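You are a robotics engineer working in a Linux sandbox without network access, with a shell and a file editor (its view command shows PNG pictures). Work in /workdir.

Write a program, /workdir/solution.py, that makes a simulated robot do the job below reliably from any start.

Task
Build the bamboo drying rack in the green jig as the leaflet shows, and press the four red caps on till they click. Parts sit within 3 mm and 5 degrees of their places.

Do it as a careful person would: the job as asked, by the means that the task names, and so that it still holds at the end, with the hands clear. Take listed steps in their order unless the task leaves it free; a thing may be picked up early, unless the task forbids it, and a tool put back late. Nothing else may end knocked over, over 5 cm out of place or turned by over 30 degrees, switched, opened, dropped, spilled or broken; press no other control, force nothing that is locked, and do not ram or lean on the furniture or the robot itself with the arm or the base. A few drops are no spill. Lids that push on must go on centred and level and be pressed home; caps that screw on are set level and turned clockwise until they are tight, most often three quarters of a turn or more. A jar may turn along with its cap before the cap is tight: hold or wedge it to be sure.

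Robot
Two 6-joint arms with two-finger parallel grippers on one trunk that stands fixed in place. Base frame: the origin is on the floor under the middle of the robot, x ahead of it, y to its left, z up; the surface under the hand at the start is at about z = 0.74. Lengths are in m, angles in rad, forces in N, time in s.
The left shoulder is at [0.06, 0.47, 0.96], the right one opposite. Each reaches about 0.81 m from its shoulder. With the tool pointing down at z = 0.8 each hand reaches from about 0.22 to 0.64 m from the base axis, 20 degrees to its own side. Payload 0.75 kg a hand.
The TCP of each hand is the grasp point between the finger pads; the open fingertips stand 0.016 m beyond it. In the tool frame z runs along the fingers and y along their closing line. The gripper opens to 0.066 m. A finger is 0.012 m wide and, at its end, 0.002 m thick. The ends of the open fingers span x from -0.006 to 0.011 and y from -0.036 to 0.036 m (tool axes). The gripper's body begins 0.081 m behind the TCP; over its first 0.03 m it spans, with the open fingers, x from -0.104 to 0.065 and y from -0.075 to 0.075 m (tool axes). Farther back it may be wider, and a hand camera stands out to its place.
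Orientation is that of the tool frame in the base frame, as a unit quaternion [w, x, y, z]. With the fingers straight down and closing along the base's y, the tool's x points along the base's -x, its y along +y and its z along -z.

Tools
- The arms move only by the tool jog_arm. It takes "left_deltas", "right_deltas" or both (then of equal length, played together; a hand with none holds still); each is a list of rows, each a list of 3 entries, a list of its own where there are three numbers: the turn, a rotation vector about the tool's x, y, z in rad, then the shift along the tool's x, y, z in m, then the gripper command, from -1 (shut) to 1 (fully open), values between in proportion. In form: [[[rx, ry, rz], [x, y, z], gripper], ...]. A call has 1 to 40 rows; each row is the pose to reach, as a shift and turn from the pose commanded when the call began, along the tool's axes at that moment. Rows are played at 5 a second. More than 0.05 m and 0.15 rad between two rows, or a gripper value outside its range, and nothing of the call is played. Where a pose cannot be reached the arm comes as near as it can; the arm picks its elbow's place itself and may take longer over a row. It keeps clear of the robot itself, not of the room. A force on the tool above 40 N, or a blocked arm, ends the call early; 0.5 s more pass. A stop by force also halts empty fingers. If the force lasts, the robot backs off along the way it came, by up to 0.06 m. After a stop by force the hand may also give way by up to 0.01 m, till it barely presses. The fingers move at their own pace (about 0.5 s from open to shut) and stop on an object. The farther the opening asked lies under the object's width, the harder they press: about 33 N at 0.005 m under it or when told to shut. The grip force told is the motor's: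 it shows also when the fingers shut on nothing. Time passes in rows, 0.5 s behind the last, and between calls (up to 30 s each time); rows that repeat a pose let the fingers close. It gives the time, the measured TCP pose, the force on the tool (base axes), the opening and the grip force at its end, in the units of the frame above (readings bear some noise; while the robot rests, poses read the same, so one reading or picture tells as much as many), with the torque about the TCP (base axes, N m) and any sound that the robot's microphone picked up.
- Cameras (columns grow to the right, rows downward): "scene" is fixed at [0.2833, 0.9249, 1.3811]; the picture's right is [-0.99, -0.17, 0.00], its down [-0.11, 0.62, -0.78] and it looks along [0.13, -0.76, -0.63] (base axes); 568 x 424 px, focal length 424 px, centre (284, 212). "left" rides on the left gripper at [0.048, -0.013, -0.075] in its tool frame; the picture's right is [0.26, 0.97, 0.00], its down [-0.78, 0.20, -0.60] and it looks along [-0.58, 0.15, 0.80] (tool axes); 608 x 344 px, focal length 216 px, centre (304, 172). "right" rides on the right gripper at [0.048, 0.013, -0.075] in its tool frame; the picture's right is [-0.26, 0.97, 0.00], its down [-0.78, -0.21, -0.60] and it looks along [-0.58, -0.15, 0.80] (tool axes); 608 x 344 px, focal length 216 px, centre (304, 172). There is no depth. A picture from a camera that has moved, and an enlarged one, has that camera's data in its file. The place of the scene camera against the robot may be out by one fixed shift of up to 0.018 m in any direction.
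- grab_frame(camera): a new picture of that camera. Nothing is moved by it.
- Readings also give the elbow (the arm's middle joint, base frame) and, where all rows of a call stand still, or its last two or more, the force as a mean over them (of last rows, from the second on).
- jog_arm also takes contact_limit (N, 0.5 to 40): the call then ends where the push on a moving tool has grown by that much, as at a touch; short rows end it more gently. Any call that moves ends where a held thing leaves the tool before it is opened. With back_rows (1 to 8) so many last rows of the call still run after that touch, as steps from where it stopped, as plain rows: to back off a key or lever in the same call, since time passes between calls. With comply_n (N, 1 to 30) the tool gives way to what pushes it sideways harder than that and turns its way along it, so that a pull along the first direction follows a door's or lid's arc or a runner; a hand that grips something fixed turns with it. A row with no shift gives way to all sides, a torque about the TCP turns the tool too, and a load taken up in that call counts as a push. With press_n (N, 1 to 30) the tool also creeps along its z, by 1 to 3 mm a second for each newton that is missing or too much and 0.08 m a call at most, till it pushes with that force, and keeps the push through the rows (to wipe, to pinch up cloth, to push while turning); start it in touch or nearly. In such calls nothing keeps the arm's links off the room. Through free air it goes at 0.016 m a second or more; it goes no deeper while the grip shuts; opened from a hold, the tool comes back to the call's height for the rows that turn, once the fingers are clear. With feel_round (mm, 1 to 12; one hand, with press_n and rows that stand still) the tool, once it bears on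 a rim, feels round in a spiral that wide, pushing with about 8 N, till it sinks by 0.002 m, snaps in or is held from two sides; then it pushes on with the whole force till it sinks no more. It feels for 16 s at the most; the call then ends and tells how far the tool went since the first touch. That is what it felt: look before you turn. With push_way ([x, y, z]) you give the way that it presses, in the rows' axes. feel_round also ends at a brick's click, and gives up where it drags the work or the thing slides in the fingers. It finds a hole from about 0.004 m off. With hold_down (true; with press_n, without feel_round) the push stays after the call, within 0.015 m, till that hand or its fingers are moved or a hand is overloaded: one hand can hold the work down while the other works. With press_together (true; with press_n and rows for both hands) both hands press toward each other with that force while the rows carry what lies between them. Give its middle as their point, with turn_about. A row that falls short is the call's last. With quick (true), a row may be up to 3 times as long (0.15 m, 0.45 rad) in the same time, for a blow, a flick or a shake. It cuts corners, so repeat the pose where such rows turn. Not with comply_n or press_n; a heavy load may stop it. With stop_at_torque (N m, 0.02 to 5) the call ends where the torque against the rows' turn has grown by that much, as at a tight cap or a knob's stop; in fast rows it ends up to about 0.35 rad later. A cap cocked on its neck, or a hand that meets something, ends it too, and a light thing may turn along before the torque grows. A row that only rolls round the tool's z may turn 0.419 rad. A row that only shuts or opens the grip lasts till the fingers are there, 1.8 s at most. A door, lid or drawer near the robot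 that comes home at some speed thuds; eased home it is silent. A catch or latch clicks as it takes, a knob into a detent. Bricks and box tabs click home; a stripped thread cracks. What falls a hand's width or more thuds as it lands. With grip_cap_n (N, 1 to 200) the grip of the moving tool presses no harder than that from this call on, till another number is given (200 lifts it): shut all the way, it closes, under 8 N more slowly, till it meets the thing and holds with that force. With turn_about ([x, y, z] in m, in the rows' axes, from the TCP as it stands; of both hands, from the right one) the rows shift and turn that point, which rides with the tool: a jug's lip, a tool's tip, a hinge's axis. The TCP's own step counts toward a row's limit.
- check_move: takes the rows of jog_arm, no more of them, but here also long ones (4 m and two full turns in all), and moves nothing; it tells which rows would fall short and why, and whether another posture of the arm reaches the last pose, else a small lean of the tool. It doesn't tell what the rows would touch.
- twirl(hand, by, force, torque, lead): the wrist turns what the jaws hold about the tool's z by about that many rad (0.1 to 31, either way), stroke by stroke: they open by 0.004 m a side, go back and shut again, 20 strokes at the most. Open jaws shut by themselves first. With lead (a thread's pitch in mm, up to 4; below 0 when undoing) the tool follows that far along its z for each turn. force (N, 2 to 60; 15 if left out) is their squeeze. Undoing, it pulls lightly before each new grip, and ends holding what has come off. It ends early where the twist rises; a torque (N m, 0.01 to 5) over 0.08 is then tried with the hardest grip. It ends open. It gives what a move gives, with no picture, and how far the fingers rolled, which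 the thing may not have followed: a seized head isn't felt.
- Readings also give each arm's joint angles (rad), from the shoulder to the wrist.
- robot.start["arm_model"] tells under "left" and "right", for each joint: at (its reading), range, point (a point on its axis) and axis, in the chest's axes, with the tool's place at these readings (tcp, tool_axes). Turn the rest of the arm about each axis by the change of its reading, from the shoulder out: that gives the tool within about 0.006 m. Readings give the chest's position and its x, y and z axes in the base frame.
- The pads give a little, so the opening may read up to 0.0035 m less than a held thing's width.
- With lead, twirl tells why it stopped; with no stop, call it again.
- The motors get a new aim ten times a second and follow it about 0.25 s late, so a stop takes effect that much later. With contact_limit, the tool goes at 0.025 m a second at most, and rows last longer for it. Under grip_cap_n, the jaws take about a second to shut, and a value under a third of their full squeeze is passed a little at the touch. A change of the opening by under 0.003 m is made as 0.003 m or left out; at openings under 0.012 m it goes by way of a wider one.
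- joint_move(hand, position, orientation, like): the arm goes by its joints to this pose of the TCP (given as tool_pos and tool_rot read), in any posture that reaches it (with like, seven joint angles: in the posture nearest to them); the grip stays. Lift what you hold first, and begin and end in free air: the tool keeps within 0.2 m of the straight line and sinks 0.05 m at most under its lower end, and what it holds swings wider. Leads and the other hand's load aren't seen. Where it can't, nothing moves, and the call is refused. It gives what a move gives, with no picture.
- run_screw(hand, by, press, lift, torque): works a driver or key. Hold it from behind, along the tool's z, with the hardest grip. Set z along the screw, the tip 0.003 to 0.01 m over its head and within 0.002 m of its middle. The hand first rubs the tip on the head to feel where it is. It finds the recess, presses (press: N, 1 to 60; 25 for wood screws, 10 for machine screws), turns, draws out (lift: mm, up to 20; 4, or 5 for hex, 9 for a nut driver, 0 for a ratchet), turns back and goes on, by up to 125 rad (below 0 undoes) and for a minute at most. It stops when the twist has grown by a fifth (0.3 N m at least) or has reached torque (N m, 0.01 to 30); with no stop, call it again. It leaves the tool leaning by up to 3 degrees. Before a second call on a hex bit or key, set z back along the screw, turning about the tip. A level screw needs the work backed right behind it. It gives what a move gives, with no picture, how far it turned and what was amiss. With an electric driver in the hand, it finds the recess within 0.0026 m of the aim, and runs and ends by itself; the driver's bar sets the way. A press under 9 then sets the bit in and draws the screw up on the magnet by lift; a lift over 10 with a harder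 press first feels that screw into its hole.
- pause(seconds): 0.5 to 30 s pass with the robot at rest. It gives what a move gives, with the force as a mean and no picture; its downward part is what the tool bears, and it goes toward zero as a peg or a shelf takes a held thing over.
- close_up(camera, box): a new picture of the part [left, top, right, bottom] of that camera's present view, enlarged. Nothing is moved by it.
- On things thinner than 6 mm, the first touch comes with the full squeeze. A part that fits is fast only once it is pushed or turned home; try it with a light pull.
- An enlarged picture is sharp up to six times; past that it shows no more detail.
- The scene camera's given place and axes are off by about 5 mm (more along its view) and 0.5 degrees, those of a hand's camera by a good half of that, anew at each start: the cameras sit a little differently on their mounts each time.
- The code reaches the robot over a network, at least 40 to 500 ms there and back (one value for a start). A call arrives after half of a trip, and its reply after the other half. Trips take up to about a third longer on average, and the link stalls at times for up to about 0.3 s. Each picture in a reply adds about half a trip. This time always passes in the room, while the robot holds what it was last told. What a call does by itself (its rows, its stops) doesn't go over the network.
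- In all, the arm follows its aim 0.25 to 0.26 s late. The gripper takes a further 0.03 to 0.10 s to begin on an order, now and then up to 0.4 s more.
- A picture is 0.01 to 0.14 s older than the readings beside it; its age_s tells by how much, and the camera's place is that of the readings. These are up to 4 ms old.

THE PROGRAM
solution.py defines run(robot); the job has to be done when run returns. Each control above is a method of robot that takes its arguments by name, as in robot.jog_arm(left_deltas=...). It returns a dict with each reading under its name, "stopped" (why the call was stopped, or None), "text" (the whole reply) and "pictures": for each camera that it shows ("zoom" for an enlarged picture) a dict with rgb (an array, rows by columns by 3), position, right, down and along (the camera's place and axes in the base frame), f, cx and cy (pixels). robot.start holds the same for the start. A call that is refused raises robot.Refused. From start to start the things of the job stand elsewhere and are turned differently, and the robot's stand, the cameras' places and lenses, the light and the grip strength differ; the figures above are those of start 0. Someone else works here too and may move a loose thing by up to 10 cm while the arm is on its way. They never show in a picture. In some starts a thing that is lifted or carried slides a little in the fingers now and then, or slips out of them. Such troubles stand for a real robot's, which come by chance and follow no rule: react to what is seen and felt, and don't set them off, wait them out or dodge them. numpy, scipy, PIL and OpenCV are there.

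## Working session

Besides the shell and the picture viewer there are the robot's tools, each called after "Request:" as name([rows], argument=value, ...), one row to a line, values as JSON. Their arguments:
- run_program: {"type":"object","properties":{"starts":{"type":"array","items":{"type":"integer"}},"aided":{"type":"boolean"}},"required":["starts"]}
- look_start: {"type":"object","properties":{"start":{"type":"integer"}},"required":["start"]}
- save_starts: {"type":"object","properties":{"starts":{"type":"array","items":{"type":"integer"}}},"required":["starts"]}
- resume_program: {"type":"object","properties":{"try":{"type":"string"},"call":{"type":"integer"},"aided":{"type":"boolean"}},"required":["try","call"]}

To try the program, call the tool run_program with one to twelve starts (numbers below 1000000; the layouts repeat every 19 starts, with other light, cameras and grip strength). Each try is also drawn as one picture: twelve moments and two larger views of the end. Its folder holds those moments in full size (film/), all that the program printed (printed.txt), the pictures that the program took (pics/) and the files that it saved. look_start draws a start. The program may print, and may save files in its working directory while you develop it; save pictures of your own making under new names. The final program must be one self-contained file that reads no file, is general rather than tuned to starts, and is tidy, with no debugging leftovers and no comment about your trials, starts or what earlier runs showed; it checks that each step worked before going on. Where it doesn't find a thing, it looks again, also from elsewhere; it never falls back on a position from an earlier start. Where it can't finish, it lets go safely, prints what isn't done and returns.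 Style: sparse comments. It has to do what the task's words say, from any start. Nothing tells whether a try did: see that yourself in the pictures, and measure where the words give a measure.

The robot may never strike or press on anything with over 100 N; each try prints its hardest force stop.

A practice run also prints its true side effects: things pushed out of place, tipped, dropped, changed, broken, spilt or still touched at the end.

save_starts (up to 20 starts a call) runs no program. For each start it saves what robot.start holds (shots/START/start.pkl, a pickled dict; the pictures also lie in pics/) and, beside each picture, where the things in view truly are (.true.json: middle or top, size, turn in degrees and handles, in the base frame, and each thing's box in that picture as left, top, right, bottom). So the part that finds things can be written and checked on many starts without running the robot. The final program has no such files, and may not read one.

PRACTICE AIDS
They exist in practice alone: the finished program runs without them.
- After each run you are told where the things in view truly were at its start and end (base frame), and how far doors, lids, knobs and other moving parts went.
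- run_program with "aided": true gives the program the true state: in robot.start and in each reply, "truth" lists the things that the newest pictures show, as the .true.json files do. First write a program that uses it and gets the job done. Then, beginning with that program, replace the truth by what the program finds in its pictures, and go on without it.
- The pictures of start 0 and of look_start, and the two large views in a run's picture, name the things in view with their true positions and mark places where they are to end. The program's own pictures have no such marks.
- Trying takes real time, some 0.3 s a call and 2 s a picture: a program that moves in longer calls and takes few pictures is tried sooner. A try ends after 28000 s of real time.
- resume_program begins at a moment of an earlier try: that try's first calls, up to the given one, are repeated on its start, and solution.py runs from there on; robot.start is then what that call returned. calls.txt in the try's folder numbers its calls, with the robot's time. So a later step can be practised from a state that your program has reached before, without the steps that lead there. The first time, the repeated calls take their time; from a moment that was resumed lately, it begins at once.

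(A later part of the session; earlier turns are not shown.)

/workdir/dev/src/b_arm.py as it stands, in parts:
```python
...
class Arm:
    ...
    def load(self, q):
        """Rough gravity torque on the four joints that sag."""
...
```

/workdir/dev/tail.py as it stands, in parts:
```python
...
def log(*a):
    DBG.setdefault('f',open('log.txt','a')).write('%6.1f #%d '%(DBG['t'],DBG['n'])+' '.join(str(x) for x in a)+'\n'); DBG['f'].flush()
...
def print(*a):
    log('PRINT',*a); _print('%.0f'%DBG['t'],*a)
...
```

```bash
cd /workdir && cat dev/src/i_build*; cat dev/tail.py
```

```text
# ---------------------------------------------------------------- handling

# How far above its seat a part first meets what guides it in, and how near it has to be there in x and y.
ENTRY = {"foot": 0.006, "rail": 0.036, "slat": 0.008, "cover": 0.02, "cap": 0.012}
WITHIN = {"rail": (0.7 * MM, 0.7 * MM), "slat": (MM, 0.55 * MM), "cover": (0.7 * MM, 0.7 * MM), "cap": (0.6 * MM, 0.6 * MM)}
RUN_UP = 0.018
# A foot goes in with one corner first: that corner's x, y and z in mm, roll and pitch in degrees, push and weight in N.
SLIDE = [(-2.5, -2.5, 1.5, 12, 2.3, 0, 0), (1.5, 1.5, 0, 12, 2.3, 0, 1.5), (1.5, 1.5, 0, 12, 1, 3.5, 2.5),
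         (1, 1.5, 0, 0, 0, 2.5, 5), (0, 0, 0, 0, 0, 0, 4)]


# Where the parts belong in the jig's frame, in the leaflet's order.
SEATS = ([("foot", shift(y=y)) for y in (-HOLE_X, HOLE_X)]
         + [("rail", pose(rz(np.pi / 2), (x, 0, 0.018))) for x in (DOWEL_X, -DOWEL_X)]
         + [("slat", shift(0, k * NOTCH_PITCH, 0.026)) for k in (2, 1, 0, -1, -2)]
         + [("cover", pose(rz(np.pi / 2), (x, 0, 0.034))) for x in (DOWEL_X, -DOWEL_X)]
         + [("cap", shift(x, y, 0.042)) for y in (HOLE_X, -HOLE_X) for x in (DOWEL_X, -DOWEL_X)])
# How a part may lie off between the pads: held firmly, after a slide, and held by a dowel or by its corners.
FIRM = np.array([1.2 * MM, 0.5 * MM, 1 * MM, 1.2 * DEG, 0.7 * DEG, 0.4 * DEG])
SLID = np.array([10 * MM, 0.6 * MM, 4 * MM, 2 * DEG, 6 * DEG, 0.5 * DEG])
ASKEW = np.array([5 * MM, 5 * MM, 4 * MM, 12 * DEG, 6 * DEG, 4 * DEG])
SEARCH = np.array([(0, 0), (0, 0), (0, 0.8), (0, -0.8), (0.8, 1.5), (-0.8, -1.5)]) * MM


def clicked(arm):
    return "snap" in arm.heard or "click" in arm.heard


def pinched(part, held, gap):
    """The pose in the hand, centred between the pads and squared up to them."""
    x, _, z = apply(inv(held), [0, 0, 0.011])
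    if part.kind == "cap" or part.kind == "foot" and gap < 0.015:
        pinch, closing = [round(x / DOWEL_X) * DOWEL_X, 0, z], held[1, :3] * [1, 1, 0]
    else:
        pinch, closing = [x, 0, part.shape.height / 2], held[1, :3] * [0, 1, abs(held[1, 2]) > 0.15]
    R = rot(np.cross(held[:3, :3] @ unit(closing), [0, 1, 0])) @ held[:3, :3]
    return pose(R, apply(held, pinch) * [1, 0, 1] - R @ pinch)


class Builder(Planner):
    """Takes, carries and seats the parts."""

    def __init__(self, robot):
        super().__init__(robot)
        self.held = None
        self.origin = None

    def target(self, kind, seat):
        """The seat, moved to suit the parts under it as they really lie."""
        T = self.jig @ seat
        if kind == "foot":
            return T
        if kind == "slat":
            guides = [apply(rail.T, [k * NOTCH_PITCH, 0, 0.008]) for rail in self.placed("rail") for k in range(-2, 3)]
        else:
            guides = [apply(foot.T, [x, 0, 0.05]) for foot in self.placed("foot") for x in (-DOWEL_X, DOWEL_X)]
        local = apply(inv(T), guides)
        if kind == "cap":
            return T @ shift(*local[norm(local[:, :2], axis=1).argmin(), :2])
        a, b = sorted(local[np.abs(local[:, 1]) < 0.02, :2].tolist())
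        return T @ pose(rz(np.arctan2(b[1] - a[1], b[0] - a[0])), np.r_[np.mean([a, b], axis=0), 0])

    def lower(self, arm, goal, entry=0.0, within=None):
        """Steers down to the entry above the goal, and lingers there until it is within so much in x and y.

        Ends at a touch; returns the height that is left."""
        free, lingered, asked, last = 0.8 + 1.2 / norm(arm.tool[:2, 3] - arm.shoulder[:2]), 0, 0.0, None
        for _ in range(60):
            tool = arm.tool
            miss, turn = goal[:3, 3] - tool[:3, 3], rotvec(goal[:3, :3] @ tool[:3, :3].T)
            left = -miss[2]
            trace("lower", arm, miss, turn, free)
            if asked and last - left > 0.7 * asked:
                free = max(free, min(arm.force[2], free + 0.7))
            elif arm.force[2] > free + (6 if last is None else 2.5):
                break
            aligned = within is None or lingered > 10 or (np.abs(miss[:2]) + [0, 0.07 * abs(turn[2])] < within).all()
            if left < entry + 0.5 * MM or within is not None and aligned and left < entry + 3 * MM:
                break
            asked, last = min(np.clip((left - entry) / 3, 1.5 * MM, 6 * MM), left + 0.3 * MM), left
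            if not aligned and left < entry + 4 * MM:
                asked, lingered = 0, lingered + 1
            asked += np.clip(-arm.lag, 0, 4 * MM)
            arm.nudge(np.r_[0.6 * miss[:2], -asked], 0.6 * turn * (norm(turn) > 0.23 * DEG))
        return left

    def sink(self, arm, goal):
        """Goes straight down until it bears on something; returns the height that is left above the goal."""
        firm, last = 4 + 1.2 / norm(arm.tool[:2, 3] - arm.shoulder[:2]), np.inf
        for _ in range(20):
            left = arm.tool[2, 3] - goal[2, 3]
            trace("lower", arm, goal[:3, 3] - arm.tool[:3, 3], np.zeros(3), firm)
            if left < 0 or arm.force[2] > firm + 6 * (last - left > 1.5 * MM):
                break
            arm.nudge([0, 0, -np.clip(left / 2, 3 * MM, 6 * MM)])
            last = left
        return left

    def stir(self, arm, radius, depth, swing):
        """Circles a little while sinking, so that holes find their dowels."""
        A, t = arm.command, np.arange(1, 25) / 24
        size = radius * np.minimum(1, 6 * np.minimum(t, 1 - t))
        arm.play([pose(rz(swing * r * np.sin(4 * np.pi * s)) @ A[:3, :3],
                       A[:3, 3] + [r * np.cos(6 * np.pi * s), r * np.sin(6 * np.pi * s), -depth * s]) for s, r in zip(t, size)])

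    def check_hold(self, arm):
        if arm.gap < 0.003:
            raise Trouble(f"the {arm.hand} hand is empty")

    def check_place(self, arm, part):
        """Makes sure, from just above it, that the part still lies where it was measured."""
        view = arm.picture()
        spread = np.array([0.001, 0.002, 0.001, 0.02, 0.005, 0.01])
        fit = Fit(part.shape, part.T, [view], spread, nearby(self.things(part), part.T), (4, 2))
        shown, colour = resemblance([view], part.shape.core, part.shape.material, (part.shape, fit.T), [])
        trace("pregrasp", part, fit, shown, colour)
        if fit.share + colour < 0.8 or np.abs(apply(inv(part.T) @ fit.T, part.shape.core) - part.shape.core)[:, 1].max() > 0.0035:
            raise Trouble(f"a {part.kind} has been moved")

    def rise(self, arm):
        arm.move(shift(z=self.clear_height - arm.tool[2, 3]) @ arm.tool, pace=0.02)

    def pick(self, part, way):
        arm, goal = way.arm, as_gripped(part) @ way.grip
        self.take_over(arm)
        arm.opening = way.opening
        self.travel(arm, shift(z=0.03 + part.shape.height / 2) @ goal, self.clear_height)
        self.check_place(arm, part)
        self.failed_grips.append(goal)
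        if self.lower(arm, goal) > 0.004:
            raise Trouble(f"the fingers did not get round a {part.kind}")
        arm.set_fingers(0)
        self.check_hold(arm)
        self.held, self.origin = pinched(part, inv(arm.tool) @ part.T, arm.gap), arm.tool
        trace("picked", arm, part, self.held)
        self.rise(arm)
        self.failed_grips.pop()

    def in_hand(self, arm, part, view):
        """Measures how the part lies between the fingers."""
        self.check_hold(arm)
        tool = view.tool()
        turn = pose(rz(np.arctan2(-self.held[1, 0], self.held[1, 1]) * (part.kind == "cap")))
        guess, others = tool @ self.held @ turn, nearby(self.things(part), tool)
        askew = part.kind != "cap" and (arm.gap < 0.015 or abs(self.held[1, 2]) > 0.15)
        fit = Fit(part.shape, guess, [view], FIRM, others, (4, 2, 1))
        slid = Fit(part.shape, guess, [view], ASKEW if askew else SLID, others, (12, 8, 4, 2, 1))
        trace("in_hand", part, fit, slid, guess)
        if slid.share > fit.share + 0.04 and slid.support > fit.support + 4:
            fit = slid
            self.held = pinched(part, inv(tool) @ fit.T @ inv(turn), arm.gap)
        if fit.share < 0.35:
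            raise Trouble(f"a {part.kind} has shifted in the hand")
        return inv(tool) @ fit.T @ inv(turn)

    def let_go(self, arm, opening=0.04):
        if arm.lag > 0.004:
            arm.nudge([0, 0, arm.lag - 0.003], rows=4)
        arm.set_fingers(opening)
        self.rise(arm)

    def lay_down(self, part, way):
        arm = way.arm
        self.travel(arm, shift(z=0.07) @ way.end @ way.grip, self.clear_height)
        held = self.in_hand(arm, part, arm.picture())
        flat = rolled(held, part.shape, -roll_of(way.end @ way.grip @ held)) if part.kind in THIN else held
        goal = way.end @ inv(flat)
        arm.move(shift(z=0.03) @ goal, pace=0.02)
        self.lower(arm, goal, 0.003)
        self.sink(arm, shift(z=-0.014) @ goal)
        part.T = arm.tool @ flat
        part.T[2, 3] = part.T[2, 3] if part.kind in THIN else way.end[2, 3]
        self.let_go(arm, way.opening)

    def sight(self, arm, part):
        """One picture tells how the part lies in the hand and by how much its seat lies off."""
        view = arm.picture()
        held = self.in_hand(arm, part, view)
        off = self.anchor(view, part, held=[(part.shape, view.tool() @ held)])
        trace("anchor", off, self.jig, part, view.tool() @ held)
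        return held, off

    def tipped(self, end, held, side):
        signs = np.array([1 if inv(held)[0, 3] > 0 else -1, side, 1])
        corner = signs * [SHAPES["foot"].length / 2, HALF_WIDTH, 0]
        return [end @ shift(*corner + signs * at * MM) @ pose(ry(signs[0] * pitch * DEG) @ rx(-side * roll * DEG))
                @ shift(*-corner) @ inv(held) for *at, roll, pitch, _, _ in SLIDE]

    def bear(self, arm, T, force):
        """Brings the tool toward T, pushing with that force."""
        A, B = arm.command, arm.motor_pose(T, force)[0]
        arm.play([A @ twist(untwist(inv(A) @ B) * t) for t in (0.25, 0.5, 0.75, 1, 1)])

    def slide_in(self, arm, part, end, held):
        """Sets one corner of a foot into the pocket, slides it up to the walls and lays it flat."""
        side = min((-1, 1), key=lambda s: arm.effort(self.tipped(end, held, s)[0]))
        arm.move(shift(z=0.006 + RUN_UP) @ self.tipped(end, held, side)[0], pace=0.015)
        held, off = self.sight(arm, part)
        path = self.tipped(off @ end, held, side)
        self.lower(arm, path[0])
        self.origin = None
        toward = unit((path[1] - path[0])[:3, 3] * [1, 1, 0])
        for T, (*_, push, weight) in zip(path[1:], SLIDE[1:]):
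            self.bear(arm, T, push * toward - [0, 0, weight])
            trace("slide", arm, T)
        return inv(off) @ arm.tool @ held

    def press(self, arm, goal):
        """Pushes straight down, harder and harder, till the cap clicks."""
        for push in (9, 13, 17, 22, 27, 32, 0):
            push *= not clicked(arm)
            self.bear(arm, shift(z=arm.tool[2, 3] - goal[2, 3]) @ goal, [0, 0, -push])
            trace("press", arm, goal)
            if not push:
                return clicked(arm)

    def insert(self, arm, part, end, held):
        """Lowers the part into its seat; where it lands on the rim, lifts it and tries again."""
        kind, entry, origin = part.kind, ENTRY[part.kind], self.origin
        arm.heard = ""
        for attempt, aside in enumerate(SEARCH * ([0, 1] if kind == "slat" else 2)):
            arm.move(shift(z=entry + RUN_UP) @ end @ inv(held), pace=0.01)
            self.origin = origin
            held, off = self.sight(arm, part)
            goal = shift(*aside) @ off @ end @ inv(held)
            left = self.lower(arm, goal, entry + 0.5 * MM, WITHIN[kind])
            self.origin = None
            if kind == "slat":
                arm.nudge([0, 0, entry - left - 1.5 * MM])
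            elif kind == "cap":
                self.stir(arm, 1.5 * MM, 0.007, 0)
            else:
                self.stir(arm, (1.5 + 0.3 * attempt) * MM, 0.012, 5)
                before, held = held, self.in_hand(arm, part, arm.picture())
                trace("peck", kind, "stirred", arm.tool[2, 3] - goal[2, 3])
                if abs((inv(before) @ held)[2, 0]) > 1.5 * DEG:
                    continue
            goal = shift(*-aside * (kind != "slat")) @ goal
            left = self.lower(arm, goal, 1 * MM)
            if left > 2 * MM:
                left = self.sink(arm, goal)
            trace("peck", kind, attempt, left)
            if left < entry - 4 * MM and self.press(arm, goal) if kind == "cap" else left < 3 * MM:
                return inv(off) @ arm.tool @ held
        self.origin = origin
        raise Trouble(f"a {kind} did not go in")

    def fit_in(self, part, way):
        arm = way.arm
        self.travel(arm, shift(z=ENTRY[part.kind] + 0.05) @ way.end @ inv(self.held), self.clear_height)
        held = self.in_hand(arm, part, arm.picture())
        part.T = (self.slide_in if part.kind == "foot" else self.insert)(arm, part, way.end, held)
        trace("seated", arm, part, way.end)
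        self.let_go(arm)

    def press_home(self, arm, part):
        """Presses with the shut fingertips on a cap that stands on its dowel."""
        tools = part.T @ shift(z=0.013) @ grips("cap")[0]
        goal = tools[(grips("cap")[1] + arm.effort(tools)).argmin()]
        self.take_over(arm)
        arm.opening, arm.heard = 0, ""
        self.travel(arm, shift(z=0.025) @ goal, self.clear_height)
        self.lower(arm, goal)
        self.press(arm, goal)
        self.rise(arm)

    def sits(self, part, seat):
        T = inv(self.jig @ seat) @ part.T
        x, y, z = np.abs(T[:3, 3])
        if part.kind == "cap":
            return max(x, y, z) < 3 * MM
        half = part.shape.length / 2
        return (x < 3.5 * MM and y + half * abs(T[1, 0]) < 3.5 * MM and z < 3.2 * MM
                and half * abs(T[2, 0]) < 1.9 * MM and abs(roll_of(T)) < 7 * DEG)

    def refine(self, part, guess, views):
        """Fits a part that is known to lie flat in its seat."""
        spread = np.array([(3 if part.kind == "slat" else 0.7) * MM, 0.7 * MM, 0.2 * MM, 0.002, 0.001, 0.004])
        others = nearby(self.things(part), guess)
        part.T = Fit(part.shape, guess, views, spread, others, (2, 1), part.T, 0.2 * MM).T

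    def verify(self, arm, part, seat):
        """Measures a part that lies at the seat; it counts as placed if it sits there."""
        left_at = part.T
        part.T = target = min(variants(part.kind, self.target(part.kind, seat)), key=lambda T: norm(T - left_at))
        views = self.views_of(arm, part)
        for view in views:
            self.anchor(view, part)
        self.measure(part, views, left_at)
        trace("verify", self, part, seat)
        if not self.sits(part, seat):
            return
        self.refine(part, target, views)
        if part.kind != "slat" or abs((inv(target) @ part.T)[0, 3]) < 1.4 * MM:
            part.seat = seat
        if part.kind in ("rail", "slat"):
            for under in self.placed("foot") + self.placed("rail"):
                self.refine(under, under.T, views)
        trace("verify", self, part, seat)

    def nearest_arm(self, point):
        return min(self.arms.values(), key=lambda arm: norm(arm.shoulder - point))

    def choose(self, kind, target):
        for wide in (None, False, True):
            if wide is not None:
                self.survey(wide, [(kind, target)])
            if self.loose(kind):
                parts = [part for part in self.loose(kind) if overlap(target, part.T, kind)] or self.loose(kind)
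                ways = [(self.direct(part, target), part) for part in parts]
                return min(ways, key=lambda w: w[0].cost if w[0] else 100 + norm(w[1].middle - target[:3, 3]))
        raise Missing(f"no {kind} was found")

    def step(self, kind, seat):
        """Brings one part a step nearer to the seat."""
        target = self.target(kind, seat)
        way, part = self.choose(kind, target)
        arm = way.arm if way else self.nearest_arm(part.middle)
        if norm(part.T[:3, 3] - target[:3, 3]) < (0.008 if kind == "cap" else 0.005):
            if kind == "cap":
                self.press_home(arm, part)
            self.verify(arm, part, seat)
            if part.placed:
                return
        views = self.views_of(arm, part, heading(part.T @ way.grip) + np.pi if way else None)
        self.measure(part, views)
        extra = self.grip_costs(part, views)
        way = self.direct(part, target, extra)
        trace("way", part, way, "direct")
        if way:
            self.pick(part, way)
            self.fit_in(part, way)
            self.verify(way.arm, part, seat)
            return
        way = self.relay(part, self.rests(part), target, extra)
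        for around in (np.array([self.jig[0, 3], 0]), part.middle[:2]):
            way = way or self.relay(part, self.bare_spots(part, around), target, extra)
        trace("way", part, way, "relay")
        if way is None:
            raise Trouble(f"a {kind} is out of reach")
        self.pick(part, way)
        self.lay_down(part, way)

    def free_hands(self):
        """Puts back what is still held, unless it has entered its seat; opens both hands and raises them."""
        for arm in self.arms.values():
            for attempt in range(4):
                try:
                    if arm.opening == 0 and arm.gap > 0.003 and self.origin is not None and attempt < 2:
                        self.travel(arm, shift(z=0.04) @ self.origin, self.clear_height)
                        self.lower(arm, self.origin)
                    if arm.opening == 0:
                        arm.set_fingers(0.04)
                    if arm.tool[2, 3] < self.clear_height - 0.02:
                        arm.nudge([0, 0, self.clear_height - arm.command[2, 3]], rows=8)
                    break
                except Trouble as trouble:
                    print(f"Trouble: {trouble}.")

    def open_seats(self):
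        return [(kind, seat) for kind, seat in SEATS if not any(part.seat is seat for part in self.parts)]

    def install(self, kind, seat):
        lost = False
        for _ in range(12):
            try:
                if lost:
                    self.free_hands()
                    self.survey(expected=[(kind, self.target(kind, seat))])
                self.step(kind, seat)
                lost = False
            except Trouble as trouble:
                print(f"Trouble: {trouble}.")
                lost = True
            if any(part.seat is seat for part in self.parts):
                return
        raise Missing(f"a {kind} could not be seated")


def run(robot):
    builder = Builder(robot)
    try:
        builder.find_jig()
        builder.calibrate()
        builder.survey()
        while builder.open_seats():
            builder.install(*builder.open_seats()[0])
    except (Trouble, Missing, robot.Refused) as trouble:
        print(f"Stopped: {trouble}. Not done: {', '.join(kind for kind, _ in builder.open_seats())}.")
        builder.free_hands()
    for arm in builder.arms.values():
        builder.park(arm)


import pickle, time, traceback
np.set_printoptions(precision=1,suppress=True,linewidth=200)
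DBG=dict(t=0,n=0,views=[],fits=[],stop=None)
def log(*a):
    DBG.setdefault('f',open('log.txt','a')).write('%6.1f #%d '%(DBG['t'],DBG['n'])+' '.join(str(x) for x in a)+'\n'); DBG['f'].flush()
def six(T):
    v=untwist(T); return '%s mm %s deg'%(v[:3]*1e3,v[3:]/DEG)
def where(T): return '%s yaw %.1f roll %.1f pitch %.1f'%(T[:3,3]*1e3,heading(T)/DEG,roll_of(T)/DEG,np.arcsin(T[2,0])/DEG)
KIND={'dowelled foot':'foot','notched rail':'rail','green cover strip':'cover','bamboo slat':'slat','dowel cap':'cap'}
def compare(what,part,T):
    if not DBG.get('truth'): return
    c=apply(T,[0,0,{'foot':.027}.get(part.kind,part.shape.height/2)])
    DBG.setdefault('cmp',[]).append((DBG['n'],what,part.kind,c,heading(T),[(t['centre'],t['yaw']) for t in DBG['truth'] if KIND.get(t['name'])==part.kind]))
def trace(kind,*a):
    if kind=='view':
        a[0].n=DBG['n']; DBG['views'].append(a[0])
    elif kind=='fit':
        f=a[0]; f.id=len(DBG['fits'])
        DBG['fits'].append(dict(T=f.T,share=f.share,pieces=[(s.name,o) for s,o in a[1]],views=[(v.n,v.T,v.f,v.centre) for v in a[2]],matches=[m[1].astype(np.float32) for m in a[3]],errors=a[4]))
    elif kind=='jog':
        r=a[1]; DBG['t']=r['t']
        extra=[l for l in r['text'].splitlines() if not l.startswith(('left_','right_','chest','t:'))]
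        if r['stopped'] or any('sound' in l or 'click' in l or 'thud' in l or 'hear' in l for l in extra): log('TEXT',r['stopped'],extra)
    elif kind in('played','short'):
        arm,r,path=a; d=untwist(inv(arm.command)@arm.fk(arm.q))
        if kind=='short' or (norm(d[:3])>0.03 and len(path)>3) or norm(d[3:])>0.08:
            log('OFF',arm.hand,six(inv(arm.command)@arm.fk(arm.q)),'q',arm.q.round(2).tolist(),'rows',len(path),[l for l in r['text'].splitlines() if not l.startswith(('left_','right_','chest','t:'))])
            DBG.setdefault('paths',{})[DBG['n']]=path
    elif kind=='adjust':
        e,r=a
        if len(e.sightings)>19: log('adjust',len(e.sightings),'cost %.0f'%r.cost,where(e.jig))
    elif kind=='confirm': log('confirm',a[0],'fit',a[1].id,where(a[1].T),'share %.2f shown %.2f colour %.2f'%(a[1].share,a[2],a[3]))
    elif kind=='survey': log('SURVEY',{k:len(a[0].loose(k)) for k in SHAPES})
    elif kind=='lower': log('  lower',a[1]*1e3,(a[2]/DEG).round(2).tolist(),'lag %.1f free %.1f'%(a[0].lag*1e3,a[3]),'F',a[0].force)
    elif kind=='wiggle': log('  wiggle',a[2]*1e3,six(inv(a[1])@a[0].tool),'lag %.1f'%(a[0].lag*1e3))
    elif kind=='slide': log('  slide',(a[0].tool[:3,3]-a[1][:3,3])*1e3,rotvec(a[0].tool[:3,:3]@a[1][:3,:3].T)/DEG,'lag %.1f'%(a[0].lag*1e3),'F',a[0].force)
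    elif kind=='seated': log('seated',a[1].kind,where(inv(a[2])@a[1].T),'lag %.1f'%(a[0].lag*1e3))
    elif kind=='peck': log('PECK',a[0],a[1],'left %.1f'%(a[2]*1e3))
    elif kind=='press': log('  press',(a[0].tool[:3,3]-a[1][:3,3])*1e3,'lag %.1f'%(a[0].lag*1e3),'F',a[0].force,'gap %.1f'%(a[0].gap*1e3),a[0].heard)
    elif kind=='pregrasp': log('pregrasp fit',a[1].id,six(inv(a[0].T)@a[1].T),'share %.2f shown %.2f colour %.2f'%(a[1].share,a[2],a[3]))
    elif kind=='picked': log('picked',a[1].kind,'gap %.1f'%(a[0].gap*1e3))
    elif kind=='in_hand':
        for nm,f in (('in_hand',a[1]),('  slid' if not(a[2].share>a[1].share+0.04 and a[2].support>a[1].support+4) else 'SLID',a[2])): log(nm,'fit',f.id,six(inv(a[3])@f.T),'share %.2f n %d'%(f.share,f.support))
    elif kind=='anchor':
        log('anchor',six(inv(a[1])@a[0]@a[1])); compare('sight',a[2],inv(a[0]@a[1])@a[3])
    elif kind=='verify':
        log('VERIFY',a[1].kind,a[1].placed,where(inv(a[0].jig@a[2])@a[1].T)); compare('verify',a[1],inv(a[0].jig)@a[1].T)
    elif kind=='way':
        w=a[1]
        if w: log('WAY',a[2],a[0].kind,where(a[0].T),w.arm.hand,'cost %.1f'%w.cost,'lean %.0f'%(np.arccos(-w.grip[2,2])/DEG),'at',w.grip[:3,3]*1e3,'open',w.opening,'->',where(w.end))
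_print=print
def print(*a):
    log('PRINT',*a); _print('%.0f'%DBG['t'],*a)
class Counting:
    def __init__(s,r): s.r=r; s.start=r.start; s.Refused=r.Refused
    def __getattr__(s,k):
        def f(**kw):
            DBG['n']+=1
            if DBG['n']>LIMIT: raise SystemExit
            r=getattr(s.r,k)(**kw)
            if r.get('truth'):
                DBG['truth']=r['truth']; DBG.setdefault('truths',{})[DBG['n']]=[(t['name'],t['centre'],t.get('yaw'),t.get('tilt')) for t in r['truth']]
            return r
        return f
LIMIT=2500
_run=run
def run(robot):
    t0=time.process_time()
    try: _run(Counting(robot))
    except SystemExit: _print('call limit')
    except Exception: _print(traceback.format_exc()[-900:])
    _print('cpu %.0f'%(time.process_time()-t0))
    pickle.dump(dict(cmp=DBG.get('cmp'),truths=DBG.get('truths'),paths=DBG.get('paths'),fits=DBG['fits'],views={v.n:dict(f=v.f,centre=v.centre,T=v.T,gap=getattr(v,'gap',0),hand=v.arm.hand if v.arm else None,tint=v.arm.tint if v.arm else None,lens=v.arm.lens() if v.arm else None) for v in DBG['views']}),open('dbg.pkl','wb'))
```

```bash
cd /workdir && ls runs | tail -20 && cat dev/cmp.py dev/fake.py dev/lg.sh dev/ed.py && ls dev
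```

```text
011_start7
011_start8
011_start9
012_start11
013_start11
014_start11
015_start11
016_start1
016_start11
017_start1
017_start11
018_start1
018_start11
019_start1
019_start3
020_start0
020_start2
020_start3
020_start4
020_start6
import pickle,sys,numpy as np
np.set_printoptions(precision=1,suppress=True,linewidth=200,sign='+')
d=pickle.load(open('/workdir/runs/%s/dbg.pkl'%sys.argv[1],'rb'))
J=np.array([float(sys.argv[2]),float(sys.argv[3]),.752])
for n,what,k,c,h,ts in d['cmp']:
    if not ts: continue
    t=min(ts,key=lambda t:np.linalg.norm(t[0]-J-c))
    print('#%d'%n,what,k,d['views'][n]['hand'][0],'est',c*1e3,'err',(c-(t[0]-J))*1e3)
if len(sys.argv)>4:
    last={}
    for n,ts in d['truths'].items():
        for name,c,*_ in ts:
            if name=='bamboo slat' and abs(c[2]-.782)<.0015:
                k=round((c[1]-J[1])/.042); v=(round((c[0]-J[0])*1e3),round((c[1]-J[1])*1e3-42*k))
                if last.get(k)!=v: print('#%d'%n,k,v,end='; '); last[k]=v
exec(open('/workdir/dev/show.py').read().split("if __name__")[0])
np.set_printoptions(precision=1,suppress=True,linewidth=200)
class FakeRobot:
    def __init__(s,n): s.start=pickle.load(open('/workdir/shots/%d/start.pkl'%(n%19),'rb'))
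def fake(n,jig,nplaced):
    b=Builder(FakeRobot(n)); b.jig=jig; b.table=jig[2,3]-.012
    for k,s in SEATS[:nplaced]:
        p=Part(k,jig@s); p.seat=s; b.parts.append(p)
    return b
def where(T): return '%s yaw %.1f roll %.1f pitch %.1f'%(T[:3,3]*1e3,heading(T)/DEG,roll_of(T)/DEG,np.arcsin(T[2,0])/DEG)
#!/bin/sh
# usage: lg.sh RUN [from call] [to call] [extra grep -v pattern]
f=/workdir/runs/$1/log.txt
awk -v a=${2:-0} -v b=${3:-99999} '{n=substr($2,2)+0; if(n>=a&&n<=b) print}' $f | grep -v "${4:-  lower}" | awk '{ if($3=="confirm"){buf[n++]=$0} else { if($3!="SURVEY") for(i=0;i<n;i++) print buf[i]; n=0; print } }' | sed 's/^ *[0-9.]* //; s/  */ /g; s/\[ /[/g; s/\["\(left\|right\) joints allow.*//' | cut -c1-170
def sub(f,a,b,n=1):
    import glob
    f=sorted(glob.glob('/workdir/dev/src/'+f+'*'))[0] if len(f)<4 else f
    s=open(f).read(); assert a in s,(f,a); open(f,'w').write(s.replace(a,b) if n==0 else s.replace(a,b,n))
def between(f,a,b,new):
    import glob
    f=sorted(glob.glob('/workdir/dev/src/'+f+'*'))[0] if len(f)<4 else f
    s=open(f).read(); i=s.index(a); j=s.index(b,i+1) if b else len(s); open(f,'w').write(s[:i]+new+s[j:])
F.npz
X.npz
build.sh
cal.pkl
cal.py
cal2.pkl
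cal2.py
cal3.py
cmp.py
collect.py
dims.py
e2.py
e3.py
e4.py
e5.py
e6.py
ed.py
fake.py
fing.py
fr.py
fr2.py
fr3.py
gm.py
gm2.py
j.py
k0.py
lab.pkl
label.py
lg.sh
lib.py
meas.py
mont.py
plot.py
scat.py
show.py
src
src_017
t_det.py
t_one.py
tail.py
v0.py
z.py
```

```bash
cd /workdir && cat > dev/slx.py <<'EOF'
import pickle,sys,numpy as np,re
run=sys.argv[1]
d=pickle.load(open('/workdir/runs/%s/dbg.pkl'%run,'rb'))
J=np.array([float(sys.argv[2]),float(sys.argv[3]),.752])
ev=[]
for l in open('/workdir/runs/%s/log.txt'%run):
    p=l.split()
    if p[2] in('picked','seated','PECK'): ev.append((int(p[1][1:]),' '.join(p[2:5] if p[2]=='PECK' else p[2:4])))
last={}
for n,ts in d['truths'].items():
    for name,c,*_ in ts:
        if name=='bamboo slat' and abs(c[2]-.782)<.0015 and abs(c[0]-J[0])<.02:
            k=round((c[1]-J[1])/.042); v=(round((c[0]-J[0])*1e3),round((c[1]-J[1])*1e3-42*k))
            if last.get(k)!=v: ev.append((n,'[S%d %d,%d]'%(k,*v))); last[k]=v
ev.sort(key=lambda e:e[0])
st=[i for i,e in enumerate(ev) if e[1].startswith('[')][0]
print('; '.join('%d %s'%e for e in ev[st:]))
EOF
python dev/slx.py 020_start3 .41 .115; echo; python dev/slx.py 020_start0 .36 .165; echo; python dev/slx.py 019_start1 .41 .115
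```

```text
435 [S2 0,0]; 436 PECK slat 0; 436 seated slat; 462 picked slat; 495 picked slat; 510 PECK slat 0; 510 seated slat; 510 [S1 -1,1]; 533 picked slat; 548 [S2 0,1]; 567 picked slat; 584 PECK slat 0; 584 seated slat; 584 [S0 -2,1]; 585 [S0 -1,1]; 587 [S2 0,2]; 587 [S1 -2,2]; 587 [S0 -2,2]; 613 picked slat; 626 [S2 0,1]; 626 [S1 -2,1]; 631 PECK slat 0; 631 seated slat; 631 [S0 1,1]; 632 [S0 -1,1]; 634 [S1 -3,2]; 634 [S0 -1,2]; 654 picked slat; 670 PECK slat 0; 670 seated slat; 670 [S-1 2,1]; 692 picked slat; 706 [S2 0,2]; 706 [S0 0,2]; 709 PECK slat 0; 709 seated slat; 710 [S-2 0,2]; 760 picked cover; 772 [S2 0,1]; 773 PECK cover stirred; 774 [S2 -2,1]; 774 [S1 -5,2]; 774 [S0 -2,2]; 774 [S-1 0,1]; 774 [S-2 -1,2]; 779 [S-1 1,1]; 780 PECK cover stirred; 781 [S-1 0,1]; 786 PECK cover stirred; 792 PECK cover stirred; 801 PECK cover stirred; 802 [S1 -5,1]; 802 [S0 -2,1]; 802 [S-2 -1,1]; 810 [S1 -4,1]; 810 [S-1 1,0]; 811 PECK cover stirred; 864 picked cover; 876 [S0 -1,1]; 877 PECK cover stirred; 881 PECK cover 0; 881 seated cover; 883 [S1 -5,1]; 903 picked cover; 915 PECK cover stirred; 919 PECK cover 0; 919 seated cover; 947 picked cap; 978 [S-1 1,1]; 981 [S0 -1,2]; 981 [S-2 -1,2]; 1019 picked cap; 1035 [S1 -5,2]; 1035 [S0 -2,2]; 1038 PECK cap 0; 1038 [S1 -5,1]; 1039 [S1 -5,2]; 1042 seated cap; 1042 [S1 -5,1]; 1043 [S0 -1,2]; 1043 [S-2 -1,1]; 1070 picked cap; 1108 picked cap; 1128 [S-2 -1,2]; 1132 PECK cap 0; 1133 [S0 -2,2]; 1136 seated cap; 1136 [S0 -1,2]; 1160 picked cap; 1174 [S0 -2,2]; 1174 [S-1 0,1]; 1176 [S-2 -1,1]; 1177 [S-2 -1,2]; 1179 [S-1 1,1]; 1180 PECK cap 0; 1181 [S2 -2,0]; 1181 [S0 -2,1]; 1181 [S-1 0,0]; 1181 [S-2 -1,1]; 1182 seated cap; 1182 [S2 -2,1]; 1182 [S0 -1,1]; 1182 [S-1 1,1]; 1205 picked cap; 1222 PECK cap 0; 1225 seated cap

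606 [S2 3,1]; 607 [S2 2,1]; 632 picked slat; 655 PECK slat 0; 655 seated slat; 655 [S1 2,2]; 657 [S2 2,2]; 658 [S2 1,2]; 658 [S1 1,2]; 679 picked slat; 710 picked slat; 722 [S2 2,2]; 722 [S1 2,2]; 724 [S1 1,2]; 725 [S1 2,2]; 726 PECK slat 0; 726 seated slat; 726 [S0 1,2]; 729 [S1 0,1]; 751 picked slat; 784 picked slat; 807 [S-1 -1,2]; 809 PECK slat 0; 809 seated slat; 809 [S-1 1,1]; 810 [S-1 2,2]; 812 [S0 0,1]; 812 [S-1 1,2]; 833 picked slat; 849 PECK slat 0; 849 seated slat; 849 [S-2 0,1]; 850 [S2 1,2]; 850 [S-1 1,1]; 872 picked cover; 884 [S2 2,1]; 884 [S-1 2,1]; 884 [S-2 0,0]; 885 PECK cover stirred; 885 PECK cover 0; 886 [S2 1,2]; 886 [S0 -1,1]; 886 [S-1 0,1]; 886 [S-2 -1,1]; 899 [S2 1,1]; 899 [S1 0,0]; 899 [S0 0,0]; 899 [S-1 1,1]; 899 [S-2 0,0]; 900 PECK cover stirred; 900 PECK cover 1; 901 [S0 -1,0]; 901 [S-1 0,1]; 901 [S-2 -1,0]; 909 [S1 0,1]; 909 [S0 -1,1]; 909 [S-2 -1,1]; 910 PECK cover stirred; 911 [S2 1,2]; 911 [S1 -1,1]; 918 [S2 1,1]; 918 [S1 0,0]; 918 [S0 -1,0]; 918 [S-1 1,1]; 918 [S-2 -1,0]; 919 PECK cover stirred; 920 [S2 0,1]; 920 [S1 -1,0]; 920 [S-1 0,1]; 936 PECK cover stirred; 937 PECK cover 4; 937 [S-1 1,1]; 938 [S2 1,1]; 938 [S1 0,0]; 938 [S-2 0,0]; 947 [S-1 1,0]; 948 PECK cover stirred; 948 PECK cover 5; 1000 picked cover; 1011 [S2 0,1]; 1011 [S1 -1,0]; 1011 [S-1 0,0]; 1011 [S-2 -1,0]; 1012 PECK cover stirred; 1016 PECK cover 0; 1016 seated cover; 1038 picked cover; 1051 [S2 1,0]; 1051 [S-1 1,0]; 1052 PECK cover stirred; 1057 [S2 1,1]; 1058 PECK cover 0; 1058 seated cover; 1058 [S2 0,1]; 1058 [S-1 0,1]; 1081 picked cap; 1099 PECK cap 0; 1102 [S0 -2,0]; 1103 seated cap; 1103 [S0 -1,0]; 1134 picked cap; 1170 picked cap; 1190 PECK cap 0; 1204 [S2 1,1]; 1204 [S1 0,0]; 1204 [S-1 1,1]; 1208 PECK cap 1; 1208 [S1 0,1]; 1208 [S0 -1,1]; 1208 [S-2 -1,1]; 1209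 [S1 -1,1]; 1209 [S-1 0,1]; 1210 [S2 0,1]; 1211 [S1 -1,0]; 1211 [S0 -2,0]; 1211 [S-2 -1,0]; 1212 seated cap; 1212 [S-2 -1,1]; 1213 [S0 -2,1]; 1235 picked cap; 1248 [S0 -2,0]; 1249 [S-2 -1,0]; 1251 [S0 -2,1]; 1251 [S-2 -1,1]; 1252 PECK cap 0; 1252 [S0 -2,0]; 1253 [S-2 -1,0]; 1254 seated cap; 1255 [S-1 0,0]; 1277 picked cap; 1290 [S2 0,0]; 1291 [S2 0,1]; 1292 [S-1 0,1]; 1293 PECK cap 0; 1295 seated cap

369 [S2 2,-2]; 370 PECK slat 0; 370 seated slat; 398 picked slat; 411 [S2 -1,0]; 412 PECK slat 0; 412 seated slat; 436 picked slat; 468 picked slat; 482 [S1 0,0]; 483 PECK slat 0; 483 seated slat; 484 [S1 1,0]; 485 [S1 0,0]; 507 picked slat; 520 [S1 1,0]; 539 picked slat; 553 [S0 -1,0]; 554 PECK slat 0; 554 seated slat; 554 [S2 0,0]; 554 [S0 0,0]; 578 picked slat; 611 picked slat; 625 [S2 0,-1]; 625 [S0 0,-1]; 626 [S-1 -3,-1]; 627 [S-1 -3,0]; 628 PECK slat 0; 628 seated slat; 628 [S2 0,0]; 628 [S0 0,0]; 628 [S-1 -2,1]; 651 picked slat; 665 [S-2 1,0]; 666 PECK slat 0; 666 seated slat; 690 picked cover; 701 [S2 -1,0]; 701 [S1 0,0]; 701 [S0 -1,0]; 701 [S-1 -3,1]; 701 [S-2 0,0]; 702 PECK cover stirred; 706 PECK cover 0; 706 seated cover; 709 [S1 0,1]; 727 picked cover; 739 PECK cover stirred; 742 [S2 -1,-1]; 742 [S1 0,0]; 742 [S0 -1,-1]; 742 [S-1 -3,0]; 743 PECK cover 0; 743 seated cover; 745 [S1 -1,0]; 772 picked cap; 809 picked cap; 822 [S2 -2,-1]; 825 PECK cap 0; 826 [S2 -2,0]; 826 [S1 -1,1]; 826 [S0 -1,0]; 826 [S-1 -3,1]; 827 seated cap; 853 picked cap; 887 picked cap; 902 [S2 -1,-1]; 902 [S1 0,1]; 902 [S-1 -3,0]; 903 [S0 -1,-1]; 904 PECK cap 0; 904 [S1 0,0]; 905 [S1 0,1]; 905 [S0 -1,0]; 906 [S2 -1,0]; 906 [S-1 -3,1]; 907 [S1 -1,1]; 908 [S2 -2,0]; 909 seated cap; 933 picked cap; 951 PECK cap 0; 952 [S2 -2,-1]; 952 [S1 -1,0]; 952 [S0 -2,-1]; 952 [S-1 -4,0]; 953 seated cap; 953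 [S2 -2,0]; 953 [S1 -1,1]; 953 [S0 -1,0]; 953 [S-1 -3,1]; 977 picked cap; 996 PECK cap 0; 998 seated cap
```

```bash
cd /workdir && dev/lg.sh 020_start0 868 950 'xxxx' | grep -v "^#[0-9]* slid" | cut -c1-130 | awk '{ if($2=="lower"){l=$0; c++} else { if(c) print l" (x"c")"; c=0; print } }'; python dev/cmp.py 020_start0 .36 .165 | grep cover
```

```text
#871 lower [-0.6 -0.2 -0.5] [-0.02, 0.25, -0.13] lag 2.1 free 4.5 F [0. 0.7 2.1] (x4)
#872 picked cover gap 22.7
#875 in_hand fit 369 [0. -0.7 0.1] mm [0.4 -0.4 -0.1] deg share 0.91 n 107
#877 in_hand fit 371 [-0. -0.8 0.2] mm [0.4 -0.3 -0.1] deg share 0.88 n 88
#877 anchor [-0.1 -0.4 0.1] mm [0. -0. -0.] deg
#883 lower [0.3 -0.4 -22.8] [-0.29, -0.14, 0.01] lag 1.7 free 3.3 F [-3.5 2.7 1.8] (x7)
#885 in_hand fit 374 [0. -0.7 0.3] mm [0.3 -0.6 -0. ] deg share 0.99 n 100
#885 PECK cover stirred left 19.0
#885 lower [-0.9 1.5 -19. ] [0.0, 0.0, 0.0] lag 9.9 free 6.5 F [-8.6 5.5 14.5] (x2)
#885 PECK cover 0 left 19.0
#887 in_hand fit 376 [-0. -0.9 0.5] mm [0.3 -0.6 0. ] deg share 0.97 n 113
#887 anchor [-0.4 -0.1 0.5] mm [0. -0. -0.1] deg
#898 lower [0.1 -0.3 -21.2] [-0.07, -0.07, -0.03] lag 1.2 free 3.3 F [-4.3 3.9 1. ] (x12)
#900 in_hand fit 379 [0.1 -0.6 0.2] mm [0.3 -0.8 0. ] deg share 0.97 n 98
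#900 PECK cover stirred left 18.9
#900 lower [-0.8 2. -18.9] [0.0, 0.0, 0.0] lag 10.9 free 6.5 F [-5.9 4.6 14.4] (x2)
#900 PECK cover 1 left 18.9
#902 in_hand fit 381 [-0. -0.9 0.5] mm [0.3 -0.5 0.1] deg share 0.95 n 110
#902 anchor [-0.6 -0.7 0.5] mm [0. -0. -0.1] deg
#908 lower [-0.6 -0.1 -21.8] [0.16, 0.3, 0.02] lag -0.1 free 3.3 F [1.1 -0.5 0.6] (x7)
#910 in_hand fit 384 [-0. -0.6 -0.8] mm [0.2 1.3 -0.2] deg share 0.89 n 91
#910 SLID fit 385 [-0.2 -1. -0.1] mm [1. 1.8 -0.1] deg share 0.94 n 97
#910 PECK cover stirred left 14.7
#912 in_hand fit 386 [0.1 -0.8 -0.4] mm [0.3 -0.1 -0.1] deg share 0.95 n 112
#912 anchor [-0.1 -0.6 0.3] mm [0. -0. -0.1] deg
#917 lower [0.5 -0.4 -23.4] [0.02, 0.01, -0.05] lag 3.1 free 3.3 F [-2.8 2.2 1.1] (x6)
#919 in_hand fit 389 [-0.2 -0.5 -0.5] mm [0.4 -0.6 0.5] deg share 0.86 n 87
#919 SLID fit 390 [0.2 -0.9 0.9] mm [0.6 -2.6 -0. ] deg share 0.96 n 98
#919 PECK cover stirred left 15.1
#921 in_hand fit 391 [0.1 -0.8 0.1] mm [0.3 -0.5 0.1] deg share 0.96 n 110
#921 anchor [-0.6 -0.8 0.5] mm [0. -0. -0.1] deg
#934 lower [-0.7 -0.5 -22.9] [-0.2, 0.08, -0.11] lag 0.1 free 3.3 F [1.5 -0.5 0.2] (x14)
#936 in_hand fit 394 [0.1 -0.8 0.2] mm [0.3 -0.5 0.1] deg share 0.98 n 106
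#936 PECK cover stirred left 19.8
#937 lower [-3.9 -1.9 -19.6] [0.0, 0.0, 0.0] lag 14.8 free 6.5 F [-5.7 4.7 20. ] (x3)
#937 PECK cover 4 left 19.6
#939 in_hand fit 396 [-0. -1.1 0.7] mm [0.1 -0.9 0. ] deg share 0.91 n 125
#939 anchor [-0.5 -1.2 0.1] mm [0. -0. -0.1] deg
#946 lower [0.6 -0.4 -23.2] [-0.0, -0.09, 0.07] lag 4.5 free 3.3 F [1.7 -1.6 2.5] (x8)
#948 in_hand fit 399 [0. -0.9 0.6] mm [0.1 -1. 0.1] deg share 0.88 n 119
#948 PECK cover stirred left 20.3
#948 lower [0.5 4. -20.3] [0.0, 0.0, 0.0] lag 13.5 free 6.5 F [-3.1 3.3 15.9] (x2)
#948 PECK cover 5 left 20.3
#948 PRINT Trouble: a cover did not go in.
#877 sight cover l est [+76.3  +1.3 +80. ] err [+0.3 +0.3 +0. ]
#887 sight cover l est [+72.2  +3.9 +63.9] err [+0.2 +0.9 -0.1]
#902 sight cover l est [+71.8  +4.2 +63.1] err [+0.8 +1.2 +0.1]
#912 sight cover l est [+71.9  +3.5 +64.5] err [+0.9 +0.5 +0.5]
#921 sight cover l est [+74.   +5.3 +63.7] err [+0.  +1.3 -0.3]
#939 sight cover l est [+73.2  +7.  +64.1] err [+0.2 +2.  +0.1]
#1005 sight cover l est [+76.8  +2.2 +78.1] err [+0.8 +2.2 +0.1]
#1022 verify cover l est [+75.4  +0.7 +38. ] err [+1.4 +1.7 +0. ]
#1022 verify cover l est [+75.4  +0.6 +38. ] err [+1.4 +1.6 +0. ]
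#1043 sight cover l est [-70.2  -0.3 +78.9] err [+2.8 +0.7 -1.1]
#1065 verify cover l est [-76.2  +1.7 +38.7] err [-0.2 +0.7 +0.7]
#1065 verify cover l est [-76.2  +1.5 +38.2] err [-0.2 +0.5 +0.2]
```

```bash
cd /workdir && cat dev/j.py && sed -n 1,60p dev/show.py && python dev/j.py 020_start0 381 383 396 398
```

```text
exec(open('/workdir/dev/show.py').read().split("if __name__")[0])
d=load_run(sys.argv[1]); ims=[]
for i in map(int,sys.argv[2:]):
    f=d['fits'][i]
    for (n,T,_,_),m,e in list(zip(f['views'],f['matches'],f['errors']))[:1]:
        v=get_view(d,n,T); S=2
        im=cv2.resize(np.clip(v.rgb*1.3,0,255).astype(np.uint8),None,fx=S,fy=S,interpolation=cv2.INTER_CUBIC)
        things=[(shape_of(k),f['T']@o) for k,o in f['pieces']]
        for sh,T in things:
            P,uv,_,_=visible(v,*sh.outline(apply(inv(T),v.T[:3,3])),T,things)
            for p in uv: cv2.circle(im,tuple((((p+.5)*S-.5)*8).round().astype(int)),7,(0,255,255),-1,cv2.LINE_AA,3)
        for p in m: cv2.circle(im,tuple((((p+.5)*S-.5)*8).round().astype(int)),8,(255,0,255),-1,cv2.LINE_AA,3)
        ims.append(im)
save(ims,cols=1)
# usage: show.py RUN fit ids... [c = class map]
exec(open('/workdir/dev/lib.py').read())
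def load_run(run):
    run='/workdir/runs/'+run
    d=pickle.load(open(run+'/dbg.pkl','rb'))
    files=[f for f in sorted(glob.glob(run+'/pics/*.png'),key=lambda f:int(os.path.basename(f).split('_')[0])) if not os.path.basename(f).startswith('000')]
    d['file']=dict(zip(sorted(d['views']),files)); d['cache']={}
    return d
def get_view(d,n,T=None):
    v=d['views'][n]; w=View.__new__(View)
    w.rgb=cv2.imread(d['file'][n])[...,::-1].copy(); w.f=v['f']; w.centre=v['centre']; w.T=v['T'] if T is None else T; w.size=np.array(w.rgb.shape[1::-1]); w.n=n
    w.arm=None; w.free=np.ones(w.rgb.shape[:2],np.uint8)
    if v['hand']:
        w.arm=FakeArm(); w.arm.tint=v['tint']; w.free=unhidden(v['lens'],v['gap'],w.f,w.centre,w.size)
    return w
def shape_of(n): return JIG if n=='jig' else SHAPES[n]
if __name__=='__main__':
    d=load_run(sys.argv[1]); ims=[]; cm='c' in sys.argv
    for a in sys.argv[2:]:
        if a=='c': continue
        if a[0]=='#': ims.append(get_view(d,int(a[1:])).rgb); continue
        f=d['fits'][int(a)]
        for (n,T,_,_),m,e in zip(f['views'],f['matches'],f['errors']):
            im=overlay(get_view(d,n,T),shape_of(f['pieces'][0][0]),shift(*e[:3])@f['T'],(None,m),cm=cm)
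            cv2.putText(im,'%s #%d'%(a,n),(4,14),0,.5,(255,255,255)); ims.append(im)
    save(ims,cols=2 if len(ims)<5 else 3,scale=1 if len(ims)<5 else .8)
```

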